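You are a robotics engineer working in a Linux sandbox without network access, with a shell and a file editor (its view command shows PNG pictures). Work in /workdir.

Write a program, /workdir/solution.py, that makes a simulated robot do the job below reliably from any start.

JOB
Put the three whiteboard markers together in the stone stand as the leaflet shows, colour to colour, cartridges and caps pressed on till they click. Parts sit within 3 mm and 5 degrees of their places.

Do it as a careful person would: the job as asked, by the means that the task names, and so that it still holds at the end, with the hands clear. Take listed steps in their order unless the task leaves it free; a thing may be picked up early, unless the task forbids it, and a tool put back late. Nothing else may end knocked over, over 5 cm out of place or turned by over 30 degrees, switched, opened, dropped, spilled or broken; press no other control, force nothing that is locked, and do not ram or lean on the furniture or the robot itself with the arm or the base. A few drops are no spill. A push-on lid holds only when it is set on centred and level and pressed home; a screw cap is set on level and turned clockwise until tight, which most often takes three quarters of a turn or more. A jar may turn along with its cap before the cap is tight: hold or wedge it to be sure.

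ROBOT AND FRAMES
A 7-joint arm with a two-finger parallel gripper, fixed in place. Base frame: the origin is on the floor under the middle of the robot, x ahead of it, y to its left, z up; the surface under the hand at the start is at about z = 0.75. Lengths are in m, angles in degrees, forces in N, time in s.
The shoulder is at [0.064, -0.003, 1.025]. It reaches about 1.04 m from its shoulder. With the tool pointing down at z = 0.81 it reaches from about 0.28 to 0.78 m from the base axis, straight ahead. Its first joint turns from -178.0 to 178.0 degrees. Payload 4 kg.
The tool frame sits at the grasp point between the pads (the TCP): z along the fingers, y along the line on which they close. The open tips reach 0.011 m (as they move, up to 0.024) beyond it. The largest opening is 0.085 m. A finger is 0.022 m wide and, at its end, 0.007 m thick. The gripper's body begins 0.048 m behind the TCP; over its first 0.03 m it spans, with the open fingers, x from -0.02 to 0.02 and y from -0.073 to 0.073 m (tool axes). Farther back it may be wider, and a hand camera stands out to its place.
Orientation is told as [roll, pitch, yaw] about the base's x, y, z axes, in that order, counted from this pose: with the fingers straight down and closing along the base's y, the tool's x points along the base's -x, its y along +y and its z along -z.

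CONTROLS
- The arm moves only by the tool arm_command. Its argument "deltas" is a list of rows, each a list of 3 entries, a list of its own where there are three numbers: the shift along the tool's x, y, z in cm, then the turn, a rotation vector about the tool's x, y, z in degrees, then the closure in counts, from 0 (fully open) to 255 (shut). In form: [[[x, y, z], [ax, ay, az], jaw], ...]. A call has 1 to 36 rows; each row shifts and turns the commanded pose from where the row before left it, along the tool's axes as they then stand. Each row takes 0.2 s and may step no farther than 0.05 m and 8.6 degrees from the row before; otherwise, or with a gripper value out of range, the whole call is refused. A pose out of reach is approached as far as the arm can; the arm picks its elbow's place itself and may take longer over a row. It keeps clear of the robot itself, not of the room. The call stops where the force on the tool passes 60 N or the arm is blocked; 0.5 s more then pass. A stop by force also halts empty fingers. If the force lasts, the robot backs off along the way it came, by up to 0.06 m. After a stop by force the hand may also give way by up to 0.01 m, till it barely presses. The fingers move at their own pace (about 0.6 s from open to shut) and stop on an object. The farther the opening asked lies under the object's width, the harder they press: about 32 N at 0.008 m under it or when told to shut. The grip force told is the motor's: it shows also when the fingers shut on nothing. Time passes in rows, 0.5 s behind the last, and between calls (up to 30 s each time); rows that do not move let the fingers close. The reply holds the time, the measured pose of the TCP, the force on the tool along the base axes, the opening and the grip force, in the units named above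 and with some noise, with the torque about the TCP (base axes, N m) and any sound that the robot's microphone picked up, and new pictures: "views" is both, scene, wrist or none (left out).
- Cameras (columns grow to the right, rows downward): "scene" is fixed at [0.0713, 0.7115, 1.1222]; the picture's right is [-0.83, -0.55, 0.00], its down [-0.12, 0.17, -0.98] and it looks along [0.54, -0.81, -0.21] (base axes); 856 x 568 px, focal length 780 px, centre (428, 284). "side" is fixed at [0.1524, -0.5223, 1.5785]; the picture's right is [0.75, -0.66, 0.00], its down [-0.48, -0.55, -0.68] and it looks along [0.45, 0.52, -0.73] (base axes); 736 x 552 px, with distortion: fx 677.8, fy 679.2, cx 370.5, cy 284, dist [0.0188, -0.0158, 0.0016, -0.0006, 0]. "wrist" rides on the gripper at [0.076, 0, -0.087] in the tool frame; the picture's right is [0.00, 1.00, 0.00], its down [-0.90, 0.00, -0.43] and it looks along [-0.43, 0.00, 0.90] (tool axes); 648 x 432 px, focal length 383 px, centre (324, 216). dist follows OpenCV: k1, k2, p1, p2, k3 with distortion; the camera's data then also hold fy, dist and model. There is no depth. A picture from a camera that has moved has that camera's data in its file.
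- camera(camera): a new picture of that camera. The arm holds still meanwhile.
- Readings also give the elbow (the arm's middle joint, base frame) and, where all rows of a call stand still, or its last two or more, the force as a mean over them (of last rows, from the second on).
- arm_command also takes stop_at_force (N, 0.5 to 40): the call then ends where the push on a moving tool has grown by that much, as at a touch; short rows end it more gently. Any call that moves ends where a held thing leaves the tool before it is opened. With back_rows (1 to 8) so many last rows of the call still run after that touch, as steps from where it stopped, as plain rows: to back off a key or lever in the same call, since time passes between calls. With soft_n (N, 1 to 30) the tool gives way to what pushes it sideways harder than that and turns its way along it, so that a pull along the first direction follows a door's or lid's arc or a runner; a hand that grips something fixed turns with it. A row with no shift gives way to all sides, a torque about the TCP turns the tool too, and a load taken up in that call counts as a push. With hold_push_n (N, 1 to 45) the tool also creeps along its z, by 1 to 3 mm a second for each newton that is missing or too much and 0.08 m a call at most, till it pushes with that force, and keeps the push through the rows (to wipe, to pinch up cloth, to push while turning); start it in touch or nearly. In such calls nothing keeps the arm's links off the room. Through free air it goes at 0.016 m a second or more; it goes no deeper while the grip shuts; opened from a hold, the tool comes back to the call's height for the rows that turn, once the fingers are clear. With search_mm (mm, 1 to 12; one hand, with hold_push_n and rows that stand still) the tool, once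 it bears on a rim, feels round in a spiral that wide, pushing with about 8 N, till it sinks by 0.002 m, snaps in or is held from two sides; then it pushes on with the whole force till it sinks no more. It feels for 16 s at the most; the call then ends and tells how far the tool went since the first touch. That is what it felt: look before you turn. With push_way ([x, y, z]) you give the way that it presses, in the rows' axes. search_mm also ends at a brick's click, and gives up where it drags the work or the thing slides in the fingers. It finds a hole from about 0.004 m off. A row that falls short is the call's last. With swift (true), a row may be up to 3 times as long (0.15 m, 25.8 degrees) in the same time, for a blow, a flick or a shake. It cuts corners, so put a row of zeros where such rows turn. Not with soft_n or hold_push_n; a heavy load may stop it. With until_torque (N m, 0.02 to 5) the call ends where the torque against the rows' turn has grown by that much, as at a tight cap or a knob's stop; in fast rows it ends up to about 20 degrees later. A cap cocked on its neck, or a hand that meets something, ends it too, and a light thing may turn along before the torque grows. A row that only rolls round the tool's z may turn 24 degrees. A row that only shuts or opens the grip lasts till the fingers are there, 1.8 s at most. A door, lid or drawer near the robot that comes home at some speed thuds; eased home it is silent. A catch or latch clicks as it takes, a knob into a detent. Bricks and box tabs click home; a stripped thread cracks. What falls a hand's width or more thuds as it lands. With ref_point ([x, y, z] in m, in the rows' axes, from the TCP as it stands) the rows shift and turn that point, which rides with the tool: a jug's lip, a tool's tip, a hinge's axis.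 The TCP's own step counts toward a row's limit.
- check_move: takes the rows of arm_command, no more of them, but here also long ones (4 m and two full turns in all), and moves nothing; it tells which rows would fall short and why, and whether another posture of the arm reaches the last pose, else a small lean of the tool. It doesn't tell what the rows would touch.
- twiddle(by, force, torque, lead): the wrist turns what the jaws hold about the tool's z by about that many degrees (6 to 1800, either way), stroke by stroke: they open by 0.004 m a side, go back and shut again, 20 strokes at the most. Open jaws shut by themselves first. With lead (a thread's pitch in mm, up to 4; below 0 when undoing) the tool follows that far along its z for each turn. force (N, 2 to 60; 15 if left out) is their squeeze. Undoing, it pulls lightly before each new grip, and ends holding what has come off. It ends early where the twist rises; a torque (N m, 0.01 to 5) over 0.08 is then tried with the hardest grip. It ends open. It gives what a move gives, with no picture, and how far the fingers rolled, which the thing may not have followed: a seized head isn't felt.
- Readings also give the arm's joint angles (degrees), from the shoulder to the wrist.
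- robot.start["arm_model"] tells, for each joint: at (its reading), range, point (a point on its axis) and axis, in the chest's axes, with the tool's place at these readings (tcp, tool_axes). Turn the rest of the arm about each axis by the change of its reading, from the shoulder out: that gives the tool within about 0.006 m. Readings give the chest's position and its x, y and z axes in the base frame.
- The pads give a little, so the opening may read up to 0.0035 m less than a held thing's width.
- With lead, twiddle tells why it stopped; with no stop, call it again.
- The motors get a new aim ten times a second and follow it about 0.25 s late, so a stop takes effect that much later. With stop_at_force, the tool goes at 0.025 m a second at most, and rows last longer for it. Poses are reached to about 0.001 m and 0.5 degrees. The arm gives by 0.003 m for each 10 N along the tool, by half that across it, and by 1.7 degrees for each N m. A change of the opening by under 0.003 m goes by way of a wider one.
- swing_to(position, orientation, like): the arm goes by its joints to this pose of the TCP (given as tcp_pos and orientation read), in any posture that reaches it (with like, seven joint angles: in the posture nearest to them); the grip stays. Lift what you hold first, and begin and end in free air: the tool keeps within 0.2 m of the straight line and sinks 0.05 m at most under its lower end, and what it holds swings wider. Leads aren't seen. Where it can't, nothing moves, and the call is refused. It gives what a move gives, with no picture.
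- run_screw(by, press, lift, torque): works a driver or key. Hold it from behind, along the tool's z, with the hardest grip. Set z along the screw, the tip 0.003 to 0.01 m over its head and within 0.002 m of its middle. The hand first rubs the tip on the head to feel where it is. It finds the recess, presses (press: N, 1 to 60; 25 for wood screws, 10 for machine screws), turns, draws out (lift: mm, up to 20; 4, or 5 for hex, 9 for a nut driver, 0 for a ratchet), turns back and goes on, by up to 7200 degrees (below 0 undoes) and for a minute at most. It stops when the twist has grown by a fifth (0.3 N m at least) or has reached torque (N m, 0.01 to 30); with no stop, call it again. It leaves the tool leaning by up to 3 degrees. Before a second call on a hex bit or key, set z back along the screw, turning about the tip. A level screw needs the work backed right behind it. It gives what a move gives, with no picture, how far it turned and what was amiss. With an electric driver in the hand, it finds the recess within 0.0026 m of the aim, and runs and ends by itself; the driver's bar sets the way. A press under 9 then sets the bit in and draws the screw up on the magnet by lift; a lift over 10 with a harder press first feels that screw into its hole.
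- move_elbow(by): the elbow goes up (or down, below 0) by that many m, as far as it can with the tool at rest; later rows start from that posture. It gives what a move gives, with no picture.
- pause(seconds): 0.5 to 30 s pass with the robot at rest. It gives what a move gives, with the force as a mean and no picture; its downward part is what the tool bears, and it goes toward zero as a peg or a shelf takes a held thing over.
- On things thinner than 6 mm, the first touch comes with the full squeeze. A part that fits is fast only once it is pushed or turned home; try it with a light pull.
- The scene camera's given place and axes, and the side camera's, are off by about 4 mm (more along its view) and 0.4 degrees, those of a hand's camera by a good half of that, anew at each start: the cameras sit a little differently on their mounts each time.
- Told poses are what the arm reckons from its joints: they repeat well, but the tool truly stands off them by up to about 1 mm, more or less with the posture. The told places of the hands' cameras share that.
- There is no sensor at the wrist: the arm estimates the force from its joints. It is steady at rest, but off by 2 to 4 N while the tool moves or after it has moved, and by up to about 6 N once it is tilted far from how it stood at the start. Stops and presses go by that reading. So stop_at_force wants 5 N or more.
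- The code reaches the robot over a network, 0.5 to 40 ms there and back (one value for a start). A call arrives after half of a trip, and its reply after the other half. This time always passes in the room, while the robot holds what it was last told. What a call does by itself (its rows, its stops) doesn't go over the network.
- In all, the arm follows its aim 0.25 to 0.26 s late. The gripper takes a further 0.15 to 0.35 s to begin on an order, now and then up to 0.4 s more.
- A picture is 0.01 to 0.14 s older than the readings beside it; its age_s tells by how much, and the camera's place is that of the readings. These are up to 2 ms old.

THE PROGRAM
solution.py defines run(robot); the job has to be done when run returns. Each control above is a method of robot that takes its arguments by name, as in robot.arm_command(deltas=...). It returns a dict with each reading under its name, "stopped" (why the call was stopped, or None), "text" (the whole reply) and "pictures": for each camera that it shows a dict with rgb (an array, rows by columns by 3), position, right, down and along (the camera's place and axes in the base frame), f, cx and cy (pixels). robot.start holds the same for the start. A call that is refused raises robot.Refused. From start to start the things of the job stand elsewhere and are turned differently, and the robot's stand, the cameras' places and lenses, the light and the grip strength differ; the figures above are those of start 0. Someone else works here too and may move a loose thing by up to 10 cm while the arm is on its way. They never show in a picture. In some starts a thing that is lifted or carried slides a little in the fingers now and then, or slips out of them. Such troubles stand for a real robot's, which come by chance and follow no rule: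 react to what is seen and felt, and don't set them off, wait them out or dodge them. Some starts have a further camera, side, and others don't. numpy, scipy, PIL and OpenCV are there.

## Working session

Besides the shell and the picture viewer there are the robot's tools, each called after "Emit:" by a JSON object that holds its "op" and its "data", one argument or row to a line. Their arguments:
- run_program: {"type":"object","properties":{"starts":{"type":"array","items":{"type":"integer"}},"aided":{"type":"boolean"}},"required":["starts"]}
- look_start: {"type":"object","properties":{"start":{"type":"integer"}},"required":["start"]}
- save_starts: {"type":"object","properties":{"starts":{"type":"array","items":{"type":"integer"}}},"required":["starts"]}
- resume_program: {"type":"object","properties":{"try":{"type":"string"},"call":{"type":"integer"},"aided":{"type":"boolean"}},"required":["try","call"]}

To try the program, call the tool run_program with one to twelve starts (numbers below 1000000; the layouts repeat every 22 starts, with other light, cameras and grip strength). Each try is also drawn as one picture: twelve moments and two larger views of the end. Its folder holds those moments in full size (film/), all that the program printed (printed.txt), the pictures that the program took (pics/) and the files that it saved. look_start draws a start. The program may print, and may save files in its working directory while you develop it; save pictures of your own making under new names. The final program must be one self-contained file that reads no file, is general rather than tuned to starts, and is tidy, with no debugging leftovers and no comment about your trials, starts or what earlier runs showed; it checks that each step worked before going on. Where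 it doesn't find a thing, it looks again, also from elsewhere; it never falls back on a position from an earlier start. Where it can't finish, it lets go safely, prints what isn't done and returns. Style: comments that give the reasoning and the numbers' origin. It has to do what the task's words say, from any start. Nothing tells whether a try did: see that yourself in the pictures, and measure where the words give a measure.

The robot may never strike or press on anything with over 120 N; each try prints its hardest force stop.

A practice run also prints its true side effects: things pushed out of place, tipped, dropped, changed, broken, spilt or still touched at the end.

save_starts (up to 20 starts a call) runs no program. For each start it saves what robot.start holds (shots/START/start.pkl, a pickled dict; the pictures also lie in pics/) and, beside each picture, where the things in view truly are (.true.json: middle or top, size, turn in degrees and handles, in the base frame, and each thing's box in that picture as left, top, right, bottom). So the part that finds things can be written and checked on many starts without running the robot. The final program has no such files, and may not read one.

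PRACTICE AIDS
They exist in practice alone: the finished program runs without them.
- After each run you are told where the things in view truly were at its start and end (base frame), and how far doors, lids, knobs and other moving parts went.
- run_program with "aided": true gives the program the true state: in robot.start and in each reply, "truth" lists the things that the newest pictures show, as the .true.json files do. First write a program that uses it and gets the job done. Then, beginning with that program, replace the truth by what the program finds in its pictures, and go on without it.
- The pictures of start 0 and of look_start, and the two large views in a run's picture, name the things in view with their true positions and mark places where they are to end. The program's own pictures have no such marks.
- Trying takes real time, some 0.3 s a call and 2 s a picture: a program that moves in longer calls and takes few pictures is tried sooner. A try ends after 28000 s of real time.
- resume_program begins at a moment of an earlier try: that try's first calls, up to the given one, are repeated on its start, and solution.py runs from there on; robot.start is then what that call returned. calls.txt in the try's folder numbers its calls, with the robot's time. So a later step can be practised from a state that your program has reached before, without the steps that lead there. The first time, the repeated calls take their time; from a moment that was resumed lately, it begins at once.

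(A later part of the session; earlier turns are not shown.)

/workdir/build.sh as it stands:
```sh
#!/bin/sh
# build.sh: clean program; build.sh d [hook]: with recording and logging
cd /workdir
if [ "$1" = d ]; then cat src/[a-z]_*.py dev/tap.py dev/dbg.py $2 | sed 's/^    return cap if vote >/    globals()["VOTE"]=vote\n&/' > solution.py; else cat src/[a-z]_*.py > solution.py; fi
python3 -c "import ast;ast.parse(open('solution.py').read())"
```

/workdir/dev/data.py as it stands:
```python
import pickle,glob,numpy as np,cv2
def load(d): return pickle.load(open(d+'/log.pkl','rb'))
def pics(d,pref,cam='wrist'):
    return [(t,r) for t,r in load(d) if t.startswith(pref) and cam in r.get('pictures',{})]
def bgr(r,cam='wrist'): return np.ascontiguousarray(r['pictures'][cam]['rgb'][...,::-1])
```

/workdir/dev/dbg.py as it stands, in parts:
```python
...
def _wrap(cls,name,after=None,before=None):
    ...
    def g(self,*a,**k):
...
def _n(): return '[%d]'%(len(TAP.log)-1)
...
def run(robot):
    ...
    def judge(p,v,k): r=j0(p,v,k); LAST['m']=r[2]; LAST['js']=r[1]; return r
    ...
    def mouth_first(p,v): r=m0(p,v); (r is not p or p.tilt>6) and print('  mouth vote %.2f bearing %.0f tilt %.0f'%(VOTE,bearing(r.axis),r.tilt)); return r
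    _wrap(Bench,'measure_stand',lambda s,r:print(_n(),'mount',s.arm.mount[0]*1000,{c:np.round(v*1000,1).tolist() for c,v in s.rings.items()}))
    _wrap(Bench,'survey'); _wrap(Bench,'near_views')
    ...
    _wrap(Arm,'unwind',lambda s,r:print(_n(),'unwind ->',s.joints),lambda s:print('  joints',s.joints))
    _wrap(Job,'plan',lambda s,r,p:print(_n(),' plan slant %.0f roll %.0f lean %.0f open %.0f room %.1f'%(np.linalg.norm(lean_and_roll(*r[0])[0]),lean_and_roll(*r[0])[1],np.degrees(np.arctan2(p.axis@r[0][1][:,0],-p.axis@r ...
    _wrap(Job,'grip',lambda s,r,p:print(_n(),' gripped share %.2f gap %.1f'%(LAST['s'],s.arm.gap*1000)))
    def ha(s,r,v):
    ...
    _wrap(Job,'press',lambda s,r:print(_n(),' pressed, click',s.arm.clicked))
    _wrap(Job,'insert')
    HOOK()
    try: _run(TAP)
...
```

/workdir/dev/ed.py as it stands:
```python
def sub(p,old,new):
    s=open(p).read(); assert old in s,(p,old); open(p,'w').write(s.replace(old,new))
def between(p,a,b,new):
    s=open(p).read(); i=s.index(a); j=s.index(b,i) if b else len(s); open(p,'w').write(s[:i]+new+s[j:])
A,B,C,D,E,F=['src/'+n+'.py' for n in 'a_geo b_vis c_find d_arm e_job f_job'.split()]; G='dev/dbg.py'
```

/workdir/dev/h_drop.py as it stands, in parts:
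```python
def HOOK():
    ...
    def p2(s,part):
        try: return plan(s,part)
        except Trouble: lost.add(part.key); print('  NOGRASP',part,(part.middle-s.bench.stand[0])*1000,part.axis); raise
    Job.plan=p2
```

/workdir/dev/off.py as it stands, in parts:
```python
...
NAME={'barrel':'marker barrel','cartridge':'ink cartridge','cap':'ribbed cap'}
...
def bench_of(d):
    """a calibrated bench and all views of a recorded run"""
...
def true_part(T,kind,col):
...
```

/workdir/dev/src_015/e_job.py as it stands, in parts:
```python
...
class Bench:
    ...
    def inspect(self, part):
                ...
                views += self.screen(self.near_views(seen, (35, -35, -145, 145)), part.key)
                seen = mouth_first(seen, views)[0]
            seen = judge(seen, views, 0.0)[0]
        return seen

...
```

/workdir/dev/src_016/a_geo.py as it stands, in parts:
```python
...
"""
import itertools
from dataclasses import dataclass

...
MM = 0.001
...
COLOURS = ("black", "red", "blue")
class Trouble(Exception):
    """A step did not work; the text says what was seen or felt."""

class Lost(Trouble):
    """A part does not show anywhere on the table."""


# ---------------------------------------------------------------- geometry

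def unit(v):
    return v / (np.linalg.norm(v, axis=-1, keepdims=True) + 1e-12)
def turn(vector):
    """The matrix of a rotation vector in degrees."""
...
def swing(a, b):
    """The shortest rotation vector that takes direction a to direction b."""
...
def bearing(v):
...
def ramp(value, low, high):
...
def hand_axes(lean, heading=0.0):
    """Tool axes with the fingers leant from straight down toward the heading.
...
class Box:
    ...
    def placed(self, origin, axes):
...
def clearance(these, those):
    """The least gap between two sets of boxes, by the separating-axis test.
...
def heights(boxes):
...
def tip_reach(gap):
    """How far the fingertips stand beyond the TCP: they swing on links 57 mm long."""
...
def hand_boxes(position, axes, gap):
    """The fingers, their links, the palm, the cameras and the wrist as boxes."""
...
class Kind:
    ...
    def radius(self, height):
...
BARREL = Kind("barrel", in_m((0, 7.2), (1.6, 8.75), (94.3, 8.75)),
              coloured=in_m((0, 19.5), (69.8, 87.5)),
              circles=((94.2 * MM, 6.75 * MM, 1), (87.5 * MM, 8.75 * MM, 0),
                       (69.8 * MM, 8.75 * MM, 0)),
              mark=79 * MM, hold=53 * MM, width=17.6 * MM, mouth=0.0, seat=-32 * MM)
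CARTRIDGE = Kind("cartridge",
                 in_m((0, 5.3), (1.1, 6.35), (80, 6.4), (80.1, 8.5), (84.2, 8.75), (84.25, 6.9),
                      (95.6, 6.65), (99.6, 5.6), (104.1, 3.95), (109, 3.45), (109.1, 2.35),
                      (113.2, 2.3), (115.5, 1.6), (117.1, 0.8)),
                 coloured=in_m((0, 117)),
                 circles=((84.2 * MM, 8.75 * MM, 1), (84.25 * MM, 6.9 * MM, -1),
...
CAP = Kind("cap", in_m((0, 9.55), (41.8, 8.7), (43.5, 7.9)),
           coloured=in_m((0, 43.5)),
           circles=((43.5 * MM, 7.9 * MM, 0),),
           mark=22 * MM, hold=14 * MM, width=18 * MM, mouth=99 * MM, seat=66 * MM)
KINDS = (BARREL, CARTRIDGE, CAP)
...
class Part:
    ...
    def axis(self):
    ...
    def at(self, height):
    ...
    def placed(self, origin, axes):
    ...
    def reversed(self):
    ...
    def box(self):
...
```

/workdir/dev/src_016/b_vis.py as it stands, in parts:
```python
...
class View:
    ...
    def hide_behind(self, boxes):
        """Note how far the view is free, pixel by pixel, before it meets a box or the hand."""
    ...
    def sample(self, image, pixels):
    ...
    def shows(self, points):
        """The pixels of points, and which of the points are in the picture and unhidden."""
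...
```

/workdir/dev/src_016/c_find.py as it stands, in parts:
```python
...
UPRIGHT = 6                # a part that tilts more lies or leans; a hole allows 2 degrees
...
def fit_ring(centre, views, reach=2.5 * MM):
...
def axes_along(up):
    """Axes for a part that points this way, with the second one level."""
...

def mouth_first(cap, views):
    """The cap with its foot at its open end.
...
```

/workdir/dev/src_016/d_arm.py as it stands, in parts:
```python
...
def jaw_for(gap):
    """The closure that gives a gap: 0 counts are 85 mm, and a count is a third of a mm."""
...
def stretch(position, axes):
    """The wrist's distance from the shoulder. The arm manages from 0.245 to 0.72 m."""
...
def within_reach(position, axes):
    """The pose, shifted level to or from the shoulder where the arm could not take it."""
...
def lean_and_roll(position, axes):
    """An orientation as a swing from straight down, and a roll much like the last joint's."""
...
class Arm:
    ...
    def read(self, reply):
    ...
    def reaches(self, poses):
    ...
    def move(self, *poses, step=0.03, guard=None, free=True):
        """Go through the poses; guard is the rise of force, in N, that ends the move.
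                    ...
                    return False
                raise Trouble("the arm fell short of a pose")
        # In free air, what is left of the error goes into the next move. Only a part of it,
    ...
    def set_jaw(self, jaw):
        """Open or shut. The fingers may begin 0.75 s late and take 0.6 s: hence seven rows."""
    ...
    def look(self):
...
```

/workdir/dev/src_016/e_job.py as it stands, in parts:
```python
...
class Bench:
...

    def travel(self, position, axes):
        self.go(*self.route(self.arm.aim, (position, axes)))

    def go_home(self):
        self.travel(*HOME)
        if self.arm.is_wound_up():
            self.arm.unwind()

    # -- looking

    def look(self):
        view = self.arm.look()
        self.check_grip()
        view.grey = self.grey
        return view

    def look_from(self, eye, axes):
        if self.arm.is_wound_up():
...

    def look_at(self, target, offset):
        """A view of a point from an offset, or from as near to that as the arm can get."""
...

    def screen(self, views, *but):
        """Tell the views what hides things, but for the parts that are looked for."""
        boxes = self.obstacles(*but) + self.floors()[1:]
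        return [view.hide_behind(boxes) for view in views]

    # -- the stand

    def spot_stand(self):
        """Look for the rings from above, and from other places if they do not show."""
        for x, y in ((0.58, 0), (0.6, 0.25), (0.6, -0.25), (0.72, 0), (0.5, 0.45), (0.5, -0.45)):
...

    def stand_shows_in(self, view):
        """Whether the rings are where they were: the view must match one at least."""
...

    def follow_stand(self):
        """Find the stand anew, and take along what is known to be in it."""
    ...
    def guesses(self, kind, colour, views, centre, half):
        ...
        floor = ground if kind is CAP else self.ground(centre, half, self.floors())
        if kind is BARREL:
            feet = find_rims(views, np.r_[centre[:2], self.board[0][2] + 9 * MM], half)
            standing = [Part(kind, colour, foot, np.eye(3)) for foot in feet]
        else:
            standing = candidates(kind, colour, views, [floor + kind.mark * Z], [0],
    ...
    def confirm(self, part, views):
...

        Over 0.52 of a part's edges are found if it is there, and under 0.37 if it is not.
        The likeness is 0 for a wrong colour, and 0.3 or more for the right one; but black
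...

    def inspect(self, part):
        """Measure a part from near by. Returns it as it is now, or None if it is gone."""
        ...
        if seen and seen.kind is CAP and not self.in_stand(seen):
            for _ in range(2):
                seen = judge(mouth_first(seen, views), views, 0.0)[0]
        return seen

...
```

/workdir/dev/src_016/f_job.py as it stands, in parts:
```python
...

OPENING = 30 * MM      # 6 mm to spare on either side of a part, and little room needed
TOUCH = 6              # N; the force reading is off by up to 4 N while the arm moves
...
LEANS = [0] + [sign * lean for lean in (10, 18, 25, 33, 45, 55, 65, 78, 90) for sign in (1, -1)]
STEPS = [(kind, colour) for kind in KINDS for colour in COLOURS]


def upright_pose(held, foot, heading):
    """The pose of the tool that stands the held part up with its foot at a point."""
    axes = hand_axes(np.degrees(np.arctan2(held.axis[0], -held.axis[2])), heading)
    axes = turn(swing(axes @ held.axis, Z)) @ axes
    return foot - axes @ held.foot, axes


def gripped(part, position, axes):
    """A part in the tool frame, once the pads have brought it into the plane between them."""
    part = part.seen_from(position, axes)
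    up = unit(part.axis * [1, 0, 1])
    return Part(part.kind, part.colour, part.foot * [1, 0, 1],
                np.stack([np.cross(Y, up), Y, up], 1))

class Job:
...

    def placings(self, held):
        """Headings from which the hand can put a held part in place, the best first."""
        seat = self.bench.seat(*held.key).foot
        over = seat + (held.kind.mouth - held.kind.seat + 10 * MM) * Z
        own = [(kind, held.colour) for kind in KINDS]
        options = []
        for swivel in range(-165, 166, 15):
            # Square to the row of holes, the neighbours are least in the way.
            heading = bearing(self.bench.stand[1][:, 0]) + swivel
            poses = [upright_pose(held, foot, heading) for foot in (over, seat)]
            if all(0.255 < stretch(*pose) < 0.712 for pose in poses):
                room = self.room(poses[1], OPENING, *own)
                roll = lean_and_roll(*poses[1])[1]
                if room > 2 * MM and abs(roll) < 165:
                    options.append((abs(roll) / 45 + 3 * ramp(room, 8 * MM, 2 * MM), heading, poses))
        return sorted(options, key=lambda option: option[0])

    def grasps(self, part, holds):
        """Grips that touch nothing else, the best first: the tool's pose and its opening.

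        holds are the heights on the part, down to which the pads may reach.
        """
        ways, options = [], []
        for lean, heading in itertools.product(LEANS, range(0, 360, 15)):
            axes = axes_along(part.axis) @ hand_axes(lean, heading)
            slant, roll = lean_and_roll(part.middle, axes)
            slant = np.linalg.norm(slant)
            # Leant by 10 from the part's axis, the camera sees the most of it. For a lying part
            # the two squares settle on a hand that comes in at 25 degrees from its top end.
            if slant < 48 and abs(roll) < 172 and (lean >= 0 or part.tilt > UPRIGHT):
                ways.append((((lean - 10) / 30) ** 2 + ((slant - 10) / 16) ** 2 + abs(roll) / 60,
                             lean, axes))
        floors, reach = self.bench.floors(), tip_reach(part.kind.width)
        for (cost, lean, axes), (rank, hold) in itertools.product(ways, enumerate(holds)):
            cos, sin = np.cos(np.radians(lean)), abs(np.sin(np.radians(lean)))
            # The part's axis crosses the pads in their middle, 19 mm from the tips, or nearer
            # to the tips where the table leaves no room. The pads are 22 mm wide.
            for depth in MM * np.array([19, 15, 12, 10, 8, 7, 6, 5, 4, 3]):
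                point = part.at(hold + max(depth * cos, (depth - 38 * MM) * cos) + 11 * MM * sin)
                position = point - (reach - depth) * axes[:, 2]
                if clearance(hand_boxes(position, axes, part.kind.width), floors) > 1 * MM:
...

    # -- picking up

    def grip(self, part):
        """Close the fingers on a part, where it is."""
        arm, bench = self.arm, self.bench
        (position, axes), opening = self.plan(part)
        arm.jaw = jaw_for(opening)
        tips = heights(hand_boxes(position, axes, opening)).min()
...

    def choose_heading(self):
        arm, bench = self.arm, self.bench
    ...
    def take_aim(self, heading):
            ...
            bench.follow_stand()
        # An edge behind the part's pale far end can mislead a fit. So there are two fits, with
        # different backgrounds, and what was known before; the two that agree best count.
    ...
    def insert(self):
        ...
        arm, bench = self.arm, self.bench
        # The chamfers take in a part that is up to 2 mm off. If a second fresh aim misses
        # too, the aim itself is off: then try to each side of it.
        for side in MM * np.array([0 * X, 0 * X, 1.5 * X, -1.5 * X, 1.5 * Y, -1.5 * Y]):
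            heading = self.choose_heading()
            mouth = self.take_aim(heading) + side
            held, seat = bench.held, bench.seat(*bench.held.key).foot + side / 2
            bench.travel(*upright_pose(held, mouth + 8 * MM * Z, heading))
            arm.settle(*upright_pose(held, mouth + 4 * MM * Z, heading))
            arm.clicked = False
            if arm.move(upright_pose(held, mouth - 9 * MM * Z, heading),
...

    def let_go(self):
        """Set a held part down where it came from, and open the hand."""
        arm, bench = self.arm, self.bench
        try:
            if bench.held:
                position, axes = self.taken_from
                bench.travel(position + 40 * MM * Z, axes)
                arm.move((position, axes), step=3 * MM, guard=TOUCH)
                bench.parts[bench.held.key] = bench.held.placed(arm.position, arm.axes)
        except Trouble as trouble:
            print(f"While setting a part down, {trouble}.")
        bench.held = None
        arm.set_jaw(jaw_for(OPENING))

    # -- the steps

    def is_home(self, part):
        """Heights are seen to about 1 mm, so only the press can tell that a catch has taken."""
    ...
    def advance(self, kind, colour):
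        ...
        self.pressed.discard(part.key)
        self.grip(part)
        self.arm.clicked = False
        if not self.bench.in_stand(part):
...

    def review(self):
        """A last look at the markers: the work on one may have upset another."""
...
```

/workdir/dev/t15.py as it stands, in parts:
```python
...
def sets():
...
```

```bash
cd /workdir && cat > /tmp/e1.py <<'EOF'
exec(open('dev/ed.py').read())
# ---- cap direction
between(C,'def mouth_first(cap, views):',None,'''def hollowness(cap, views):
    """How much the face at a cap's foot looks like a mouth: about 1 if it does, -1 if not.

    A lamp may shine into the mouth, so darkness does not tell. But its brightness varies by
    a third or more from side to side, and that of the flat closed end by a tenth or so.
    """
    disc = np.array([(x, y, 0) for x in range(-5, 6) for y in range(-5, 6) if np.hypot(x, y) < 5.2])
    total, count = 0.0, 0.3
    for view in views:
        pixels, seen = view.shows(cap.foot + MM * disc @ cap.axes.T)
        low, high = np.percentile(np.log(view.sample(view.smooth, pixels).max(-1) + 3), (10, 90))
        weight = ramp(unit(cap.foot - view.eye) @ cap.axis, 0.25, 0.55) * (seen.mean() > 0.9)
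        total += weight * np.log(np.clip((high - low) / 0.25, 0.25, 4))
        count += weight
    return total / count


def mouth_first(cap, views):
    """The cap with its foot at its open end.

    Its taper is slight: the right way round, about 0.07 more of its edges are found. That
    and the look of its ends count alike. A cap that stands is most likely mouth down.
    """
    ends = [judge(end, views, 0.0)[:2] for end in (cap, cap.reversed())]
    votes = [share / 0.07 + hollowness(end, views) + 0.3 * (end.tilt < UPRIGHT)
             for end, share in ends]
    return ends[np.argmax(votes)][0]
''')
sub(E,'''            for _ in range(2):
                seen = judge(mouth_first(seen, views), views, 0.0)[0]
''','''            seen = mouth_first(seen, views)
''')
# ---- confirm
between(E,'''        Over 0.52 of a part's edges''','    def inspect','''        Over half of a part's edges are found if it is there, and about a third if it is not.
        The likeness is over 0.6 for a coloured part, and less for a patch of that colour. But
        black hardly stands out from the dark stone, and in the stand the edges alone must do.
        """
        seen, share, like = judge(part, self.screen(views, part.key), self.sunk(part))
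        alike = like > (0.2 if part.colour == "black" else 0.55) or self.in_stand(seen)
        return seen if share > 0.45 and alike or share * like > 0.3 else None

''')
# ---- falling short
sub(A,'''class Lost(Trouble):
    """A part does not show anywhere on the table."""
''','''class Lost(Trouble):
    """A part does not show anywhere on the table."""


class FellShort(Trouble):
    """The arm came to the end of its reach or of a joint's range."""
''')
sub(D,'raise Trouble("the arm fell short of a pose")','raise FellShort("the arm fell short of a pose")')
between(E,'    def travel(self','    # -- looking','''    def travel(self, position, axes):
        """Go to a pose. Where the direct way strains a joint, start afresh from the middle."""
        try:
            self.go(*self.route(self.arm.aim, (position, axes)))
        except FellShort:
            self.go_home()
            self.go(*self.route(self.arm.aim, (position, axes)))

    def go_home(self):
        with contextlib.suppress(FellShort):
            self.go(*self.route(self.arm.aim, HOME))
        if self.arm.is_wound_up():
            self.arm.unwind()

''')
sub(A,'import itertools\n','import contextlib\nimport itertools\n')
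between(E,'    def look_from(self','    def look_at','''    def lowest_eye(self, axes):
        """The camera's height when the hand, turned this way, just clears the ceiling."""
        return self.ceiling() - heights(self.solids(-axes @ self.arm.mount[0], axes)).min()

    def look_from(self, eye, axes):
        if self.arm.is_wound_up():
            self.go_home()
        eye = np.r_[eye[:2], max(eye[2], self.lowest_eye(axes))]
        with contextlib.suppress(FellShort):    # a picture from near by will do as well
            self.travel(*within_reach(eye - axes @ self.arm.mount[0], axes))
        return self.look()

''')
between(E,'    def screen(self','    # -- the stand','''    def screen(self, views, *but):
        """Tell the views what hides things, but for the parts that are looked for."""
        boxes = self.obstacles(*but) + self.floors()[1:]
        for view in views:
            held = [self.held.placed(view.position, view.axes).box()] if self.held else []
            view.hide_behind(boxes + held)
        return views

''')
between(E,'    def stand_shows_in','    def follow_stand','''    def stand_shows_in(self, views):
        """Whether the rings are where they were: the views must match one at least."""
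        self.screen(views)
        fits = [(ring, *fit_ring(ring, views)) for ring in self.rings.values()]
        shifts = [np.linalg.norm(new - old) for old, new, share in fits if share > 0.5]
        return bool(shifts) and min(shifts) < 1.5 * MM

''')
# ---- job
between(F,'LEANS = ','def gripped','''STEPS = [(kind, colour) for kind in KINDS for colour in COLOURS]


def lean_of(held):
    """How far the hand leans when the part that it holds is upright."""
    return np.degrees(np.arctan2(held.axis[0], -held.axis[2]))


def upright_pose(held, foot, heading):
    """The pose of the tool that stands the held part up with its foot at a point."""
    axes = hand_axes(lean_of(held), heading)
    axes = turn(swing(axes @ held.axis, Z)) @ axes
    return foot - axes @ held.foot, axes


''')
between(F,'    def placings(self','    # -- picking up','''    def placings(self, held):
        """Ways to put a held part in its place, the best first: a heading and the poses."""
        seat = self.bench.seat(*held.key).foot
        over = seat + (held.kind.mouth - held.kind.seat + 10 * MM) * Z
        own = [(kind, held.colour) for kind in KINDS]
        options = []
        for swivel in range(-165, 166, 15):
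            heading = bearing(self.bench.stand[1][:, 0]) + swivel
            poses = [upright_pose(held, foot, heading) for foot in (over, seat)]
            if all(0.255 < stretch(*pose) < 0.712 for pose in poses):
                room = self.room(poses[1], OPENING, *own)
                roll = abs(lean_and_roll(*poses[1])[1])
                if room > 2 * MM and roll < 165:
                    options.append((roll / 45 + 3 * ramp(room, 8 * MM, 2 * MM), heading, poses))
        return [option[1:] for option in sorted(options, key=lambda option: option[0])]

    def layings(self, held):
        """Ways to lay a held part down on the free strip of board in front of the stand."""
        origin, axes = self.bench.board
        lean, options = lean_of(held) - np.copysign(90, lean_of(held)), []
        for y, swivel in itertools.product((0, 60, -60, 120, -120, 180, 240), (90, -90)):
            heading = bearing(axes[:, 0]) + swivel
            hand = hand_axes(lean, heading)
            middle = origin + axes @ [-100, y, 10] * MM + held.box().half[0] * Z
            position = middle - hand @ held.middle
            # The part falls by as much as the fingers reach below it: 6 mm are allowed.
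            fall = 1 * MM - clearance(hand_boxes(position, hand, held.kind.width),
                                      self.bench.floors())
            pose = position + max(fall, 0) * Z, hand
            space = clearance([held.placed(*pose).box()], self.bench.obstacles(held.key))
            if fall < 6 * MM and space > 25 * MM and self.room(pose, OPENING, held.key) > 8 * MM:
                options.append((heading, [pose]))
        return options

    def grasps(self, part, direct):
        """Grips that touch nothing else, the best first: the tool's pose and its opening.

        A direct grip is one with which the part can be put in. Any other grip serves to lay
        it down where there is room for a direct one.
        """
        kind = part.kind
        # holds: how far down the part the pads reach. depths: how far from their tips its
        # axis crosses them; 19 mm is their middle, but the table may leave no room for that.
        if direct:
            holds = kind.hold + MM * np.array((0, 7, 14) if kind is CAP else (0,))
            leans, best = (0, 10, 18, 25, 33, 45, 55, 65, 78, 90), 10
            depths = (19, 15, 12, 10, 8, 7, 6, 5, 4, 3)
        else:
            holds = kind.length / 2 - PAD / 2 + 7 * MM * np.array([0, 1, -1, 2, -2, 3, -3, -4, -5])
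            holds = [hold for hold in holds if 1 * MM > abs(
                kind.radius(hold + np.linspace(0, PAD, 23)).max() - kind.width / 2)]
            leans, best = [sign * lean for lean in range(45, 136, 15) for sign in (1, -1)], 90
            depths = (6, 5, 4, 3)
        ways, options = [], []
        for lean, heading in itertools.product(leans, range(0, 360, 15)):
            axes = axes_along(part.axis) @ hand_axes(lean, heading)
            slant, roll = lean_and_roll(part.middle, axes)
            slant = np.linalg.norm(slant)
            # Leant by 10 from the part's axis, the camera sees the most of it. For a lying part
            # the two squares settle on a hand that comes in at 25 degrees from its top end.
            if slant < 48 and abs(roll) < 170:
                cost = ((abs(lean) - best) / 30) ** 2 + ((slant - 10) / 16) ** 2 + abs(roll) / 60
                ways.append((cost, lean, axes))
        floors, reach = self.bench.floors(), tip_reach(kind.width)
        for (cost, lean, axes), (rank, hold) in itertools.product(ways, enumerate(holds)):
            cos, sin = np.cos(np.radians(lean)), abs(np.sin(np.radians(lean)))
            for depth in MM * np.array(depths):
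                point = part.at(hold + max(depth * cos, (depth - 38 * MM) * cos) + PAD / 2 * sin)
                position = point - (reach - depth) * axes[:, 2]
                if clearance(hand_boxes(position, axes, kind.width), floors) > 1 * MM:
                    break
            else:
                continue
            if not all(0.25 < stretch(position + rise * Z, axes) < 0.712 for rise in (0, 0.04)):
                continue
            for narrow, opening in enumerate((OPENING, kind.width + 7 * MM)):
                room = self.room((position, axes), opening, part.key)
                if room > 1.5 * MM and clearance(hand_boxes(position, axes, opening), floors) > 0:
                    risk = 3 * ramp(room, 8 * MM, 1.5 * MM) + 2 * ramp(depth, 7 * MM, 3 * MM)
                    # Pads that are not level meet a lying part one after the other.
                    askew = abs(axes[2, 1]) * 8
                    options.append((cost + risk + askew + rank + 2 * narrow,
                                    (position, axes), opening))
                    break
        return [option[1:] for option in sorted(options, key=lambda option: option[0])]

    def first_in_reach(self, ways, *before):
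        """The first of the best ways that the arm can go, after the poses before; or None."""
        stops = [self.arm.aim, *before]
        for heading, poses in ways[:4]:
            legs = [self.bench.route(*leg) for leg in zip(stops, stops[1:] + poses[:1])]
            if self.arm.reaches(sum(legs, []) + poses[1:]):
                return heading, poses
        return None

    def plan(self, part):
        """The best grip from which the arm can go on, its opening, and whether it is direct."""
        for direct, ways in ((True, self.placings), (False, self.layings)):
            for pose, opening in self.grasps(part, direct)[:25]:
                if self.first_in_reach(ways(gripped(part, *pose)), pose):
                    return pose, opening, direct
        raise Trouble(f"the hand cannot get at the {part}")

''')
sub(F,'OPENING = 30 * MM ','PAD = 22 * MM          # the width of a finger\nOPENING = 30 * MM ')
sub(F,'''    def grip(self, part):
        """Close the fingers on a part, where it is."""
        arm, bench = self.arm, self.bench
        (position, axes), opening = self.plan(part)
''','''    def grip(self, part, pose, opening):
        """Close the fingers on a part, where it is."""
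        arm, bench, (position, axes) = self.arm, self.bench, pose
''')
between(F,'    def choose_heading','        # An edge behind','''    def aiming_views(self, heading):
        """Two views of the held part and its place, from either side and nearly straight above.

        So a wrong height does not make for a wrong place. If the hand can be turned as it will
        be for putting the part in, the arm's own errors drop out too.
        """
        bench, held = self.bench, self.bench.held
        target, lean = bench.rings[held.colour] + held.kind.mouth * Z, lean_of(held)
        if lean > 37:
            lean, heading = 25, bearing(target)
        axes = hand_axes(lean, heading)
        height = max(0.12, bench.lowest_eye(axes) - target[2])
        # The place is to show 3 to 15 degrees over the picture's middle, beside the part.
        ahead = height * np.tan(np.radians(25 - lean - np.clip(25 - lean, 3, 15)))
        return [bench.look_from(target + turn(heading * Z) @ [ahead, aside, height], axes)
                for aside in (30 * MM, -30 * MM)]

    def take_aim(self, heading):
        """Measure the held part and its place. Returns the middle of what it must meet."""
        bench, (kind, colour) = self.bench, self.bench.held.key
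        views = self.aiming_views(heading)
        if not bench.stand_shows_in(views):
            bench.follow_stand()
            views = self.aiming_views(heading)
''')
sub(F,'''        if kind is BARREL:
            return bench.rings[colour]
''','''        if kind is BARREL:
            ring, share = fit_ring(bench.rings[colour], bench.screen(views))
            return ring if share > 0.5 else bench.rings[colour]
''')
between(F,'        # The chamfers take in','            held, seat =','''        # The chamfers take in a part that is up to 2 mm off. If a second fresh aim misses
        # too, the aim itself is off: then try to each side of it, first along the pads.
        for side in MM * np.array([0 * X, 0 * X, 2 * X, -2 * X, 1.5 * Y, -1.5 * Y]):
            way = self.first_in_reach(self.placings(bench.held))
            if not way:
                raise Trouble(f"the hand cannot take the {bench.held} to its place")
            heading, side = way[0], turn(way[0] * Z) @ side
            mouth = self.take_aim(heading) + side
''')
between(F,'    def let_go','    # -- the steps','''    def let_go(self):
        """Lay a held part on the free strip, or set it down where it came from; open the hand."""
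        arm, bench = self.arm, self.bench
        try:
            if bench.held:
                way = self.first_in_reach(self.layings(bench.held))
                position, axes = way[1][0] if way else self.taken_from
                bench.travel(position + 40 * MM * Z, axes)
                arm.move((position, axes), step=3 * MM, guard=TOUCH)
                bench.check_grip()
                bench.parts[bench.held.key] = bench.held.placed(arm.position, arm.axes)
        except Trouble as trouble:
            print(f"While setting a part down, {trouble}.")
        bench.held = None
        arm.set_jaw(jaw_for(OPENING))

''')
between(F,'        self.grip(part)\n','    def review','''        pose, opening, direct = self.plan(part)
        self.grip(part, pose, opening)
        self.arm.clicked = False
        if not self.bench.in_stand(part):
            self.lift(RACK_DEPTH + 12 * MM)
            if not direct:
                self.let_go()
                return
            self.insert()
        self.press()

''')
EOF
python3 /tmp/e1.py && ./build.sh && grep -n "hide_behind\|VOTE" src/*.py build.sh dev/dbg.py | cut -c1-140
```

```text
src/b_vis.py:31:    def hide_behind(self, boxes):
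src/b_vis.py:66:            self.hide_behind([])
src/e_job.py:153:            view.hide_behind(boxes + held)
src/f_job.py:194:        view.hide_behind(self.bench.obstacles())
build.sh:4:if [ "$1" = d ]; then cat src/[a-z]_*.py dev/tap.py dev/dbg.py $2 | sed 's/^    return cap if vote >/    globals()["VOTE"]=vote\n
dev/dbg.py:26:    def mouth_first(p,v): r=m0(p,v); (r is not p or p.tilt>6) and print('  mouth vote %.2f bearing %.0f tilt %.0f'%(VOTE,beari
```

```bash
cd /workdir && cat > /tmp/e2.py <<'EOF'
exec(open('dev/ed.py').read())
sub('build.sh',''' | sed 's/^    return cap if vote >/    globals()["VOTE"]=vote\\n&/' ''',' ')
between(G,'    def mouth_first(p,v):','    _wrap(Bench,\'measure_stand\'','''    def mouth_first(p,v):
        r=m0(p,v)
        if r.tilt>6:
            o=j0(r.reversed(),v,0.); print('  mouth: share %.2f/%.2f hollow %.2f/%.2f bearing %.0f tilt %.0f'%(j0(r,v,0.)[1],o[1],hollowness(r,v),hollowness(o[0],v),bearing(r.axis),r.tilt))
        return r
''')
sub(G,"room %.1f'%(","room %.1f direct %d'%(")
sub(G,"s.room(*r,p.key)*1000)","s.room(*r[:2],p.key)*1000,r[2])")
sub(G,"lambda s,r,p:print(_n(),' gripped","lambda s,r,p,*a:print(_n(),' gripped")
sub(G,"    _wrap(Job,'insert')\n","    _wrap(Job,'insert'); _wrap(Job,'let_go')\n    _wrap(Bench,'go_home',lambda s,r:None)\n")
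EOF
python3 /tmp/e2.py && ./build.sh d && cat > dev/t16.py <<'E'
exec(open('dev/t15.py').read().split("if __name__")[0])
for o,vs,p in sets():
    r=mouth_first(p,vs); q,s2,_=judge(r.reversed(),vs,0); s1=judge(r,vs,0)[1]
    print(o['d'][-2:],o['hi'],o['col'],'t%d/%d'%(r.tilt,o['t']['tilt']),'%.2f %.2f  %.2f %.2f'%(s1,s2,hollowness(r,vs),hollowness(q,vs)),'margin %.1f'%((s1-s2)/.07+hollowness(r,vs)-hollowness(q,vs)),'b%.0f'%bearing(r.axis)) if r.tilt>6 or (s1-s2)/.07-hollowness(q,vs)<1.5 else 0
E
python3 dev/t16.py; cat > dev/t17.py <<'E'
exec(open('dev/off.py').read())
for d,hi,kind,col,mid,ax in (('71',481,CAP,'red',(-77,-184.8,18.5),(-.7,.7,0)),('78',332,CAP,'black',(9.7,-126.5,18.5),(0,-1,0)),('80',200,CARTRIDGE,'black',(-16.9,-155,17),(-.5,.9,0.03)),('83',585,CAP,'black',(-65.6,71.6,18.5),(.9,-.5,0)),('83',585,CAP,'black',(-95,31.6,31),(0,0.001,-1)),('83',585,BARREL,'black',(-95,31.6,18),(1,0.001,0))):
    b,vs,T=bench_of('runs/016_start'+d); T=[v for v in vs if v.i<=hi][-1].truth
    b.parts={(k,cc):true_part(T,k,cc) for k in KINDS for cc in COLOURS if (k,cc)!=(kind,col) and T.get(cc+' '+NAME[k.name],{}).get('tilt',9)<5}
    j=Job.__new__(Job); j.bench=b; j.arm=b.arm; up=unit(np.array(ax,float))
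    p=Part(kind,col,b.stand[0]+np.array(mid)*MM-up*kind.length/2,axes_along(up))
    for direct in (True,False):
        t=time.time(); g=j.grasps(p,direct); print(d,p,direct,len(g),'%.1fs'%(time.time()-t),[(round(lean_of(gripped(p,*x[0]))),round(x[1]*1000),len((j.placings if direct else j.layings)(gripped(p,*x[0])))) for x in g[:5]])
    del vs
E
python3 dev/t17.py
```

```text
67 532 red t88/91 0.70 0.67  0.00 0.00 margin 0.4 b1
70 417 blue t91/91 0.83 0.63  0.40 -0.17 margin 3.4 b-103
70 574 blue t90/91 0.83 0.75  0.90 0.40 margin 1.6 b-1
70 865 blue t89/91 0.82 0.73  0.88 0.28 margin 2.0 b-1
71 393 black t90/91 0.85 0.73  0.97 -0.10 margin 2.8 b-106
71 481 red t90/91 0.85 0.74  0.02 -0.52 margin 2.1 b134
75 475 red t0/0 0.86 0.86  0.00 -1.21 margin 1.2 b-8
75 514 red t91/91 0.87 0.76  1.07 -0.59 margin 3.3 b73
78 293 black t0/0 0.58 0.55  0.00 -1.08 margin 1.4 b-10
78 332 black t90/91 0.68 0.64  0.00 -0.25 margin 0.8 b-90
78 380 red t90/91 0.78 0.73  0.30 -0.39 margin 1.5 b-89
78 972 red t90/91 0.75 0.67  0.28 -0.50 margin 1.9 b-92
80 403 blue t91/91 0.84 0.67  1.07 0.05 margin 3.5 b-141
83 550 black t91/91 0.80 0.68  1.07 -0.63 margin 3.5 b-163
83 585 black t91/91 0.79 0.73  1.07 0.00 margin 2.0 b-28
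85 823 black t0/0 0.75 0.74  0.00 -1.21 margin 1.4 b172
71 red cap True 0 0.4s []
71 red cap False 2 1.0s [(-120, 30, 6), (120, 30, 6)]
78 black cap True 0 0.3s []
78 black cap False 1 0.9s [(75, 30, 5)]
80 black cartridge True 0 0.2s []
80 black cartridge False 8 0.8s [(-75, 30, 5), (-75, 30, 5), (75, 30, 5), (75, 30, 5), (-75, 30, 5)]
83 black cap True 0 0.5s []
83 black cap False 26 1.3s [(-90, 30, 12), (-90, 30, 12), (-105, 30, 5), (-105, 30, 5), (-90, 30, 12)]
83 black cap True 0 0.0s []
83 black cap False 70 0.7s [(-135, 30, 0), (-135, 30, 0), (-135, 30, 0), (-135, 30, 0), (-135, 30, 0)]
83 black barrel True 0 0.2s []
83 black barrel False 56 1.1s [(105, 30, 5), (105, 30, 5), (-90, 30, 12), (-105, 30, 5), (-90, 30, 12)]
```

```bash
cd /workdir && cat > dev/t18.py <<'E'
exec(open('dev/off.py').read())
b,vs,T=bench_of('runs/016_start83'); b.parts={}
j=Job.__new__(Job); j.bench=b; j.arm=b.arm; up=unit(np.array([0,0.001,-1.]))
p=Part(CAP,'black',b.stand[0]+np.array((-95,31.6,31))*MM-up*CAP.length/2,axes_along(up))
g=j.grasps(p,False)
for x in g[:70:6]:
    h=gripped(p,*x[0]); lean=lean_of(h)-np.copysign(90,lean_of(h)); hand=hand_axes(lean,90); pos=-hand@h.middle
    print(round(lean_of(h)),h.middle*1000,(heights(hand_boxes(pos,hand,0.018)).min(1)*1000).round(0),len(j.layings(h)))
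E
python3 dev/t18.py
```

```text
-135 [ 3.82  0.   14.04] [ 32.  39.  93.   1.  56.  69. -12.  -1.   7.  16. -12.  -1.   7.  16.] 0
-135 [ 3.82  0.   14.04] [ 32.  39.  93.   1.  56.  69. -12.  -1.   7.  16. -12.  -1.   7.  16.] 0
135 [-3.82  0.   14.04] [ 32.  39.  34.  93. 138.  69. -12.  -1.   7.  16. -12.  -1.   7.  16.] 0
135 [-3.82  0.   14.04] [ 32.  39.  34.  93. 138.  69. -12.  -1.   7.  16. -12.  -1.   7.  16.] 0
-135 [-1.13  0.   18.99] [ 32.  39.  93.   1.  56.  69. -12.  -1.   7.  16. -12.  -1.   7.  16.] 0
-135 [-1.13  0.   18.99] [ 32.  39.  93.   1.  56.  69. -12.  -1.   7.  16. -12.  -1.   7.  16.] 0
-135 [-1.13 -0.   18.99] [ 32.  39.  93.   1.  56.  69. -12.  -1.   7.  16. -12.  -1.   7.  16.] 0
-135 [-6.08  0.   23.94] [ 32.  39.  93.   1.  56.  69. -12.  -1.   7.  16. -12.  -1.   7.  16.] 0
135 [ 1.13 -0.   18.99] [ 32.  39.  34.  93. 138.  69. -12.  -1.   7.  16. -12.  -1.   7.  16.] 0
135 [ 6.08  0.   23.94] [ 32.  39.  34.  93. 138.  69. -12.  -1.   7.  16. -12.  -1.   7.  16.] 0
135 [ 6.08  0.   23.94] [ 32.  39.  34.  93. 138.  69. -12.  -1.   7.  16. -12.  -1.   7.  16.] 0
-135 [-6.08 -0.   23.94] [ 32.  39.  93.   1.  56.  69. -12.  -1.   7.  16. -12.  -1.   7.  16.] 0
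```

```bash
cd /workdir && cat > /tmp/e3.py <<'EOF'
exec(open('dev/ed.py').read())
sub(F,'''        for y, swivel in itertools.product((0, 60, -60, 120, -120, 180, 240), (90, -90)):
''','''        for x, y, swivel in itertools.product((-100, -115), (0, 60, -60, 120, -120, 200), (90, -90)):
''')
sub(F,'axes @ [-100, y, 10] * MM','axes @ [x, y, 10] * MM')
EOF
python3 /tmp/e3.py && python3 dev/t18.py | cut -c1-8,100- | tr '\n' ' '; ./build.sh d dev/h_drop.py; sed -i 's/except Trouble: lost.add(part.key); print/except Trouble: lost.add(part.key); print/' dev/h_drop.py
```

```text
-135 [ 3 -135 [ 3 135 [-3. 135 [-3. -135 [-1 -135 [-1 -135 [-1 -135 [-6 135 [ 1. 135 [ 6. 135 [ 6. -135 [-6 
```

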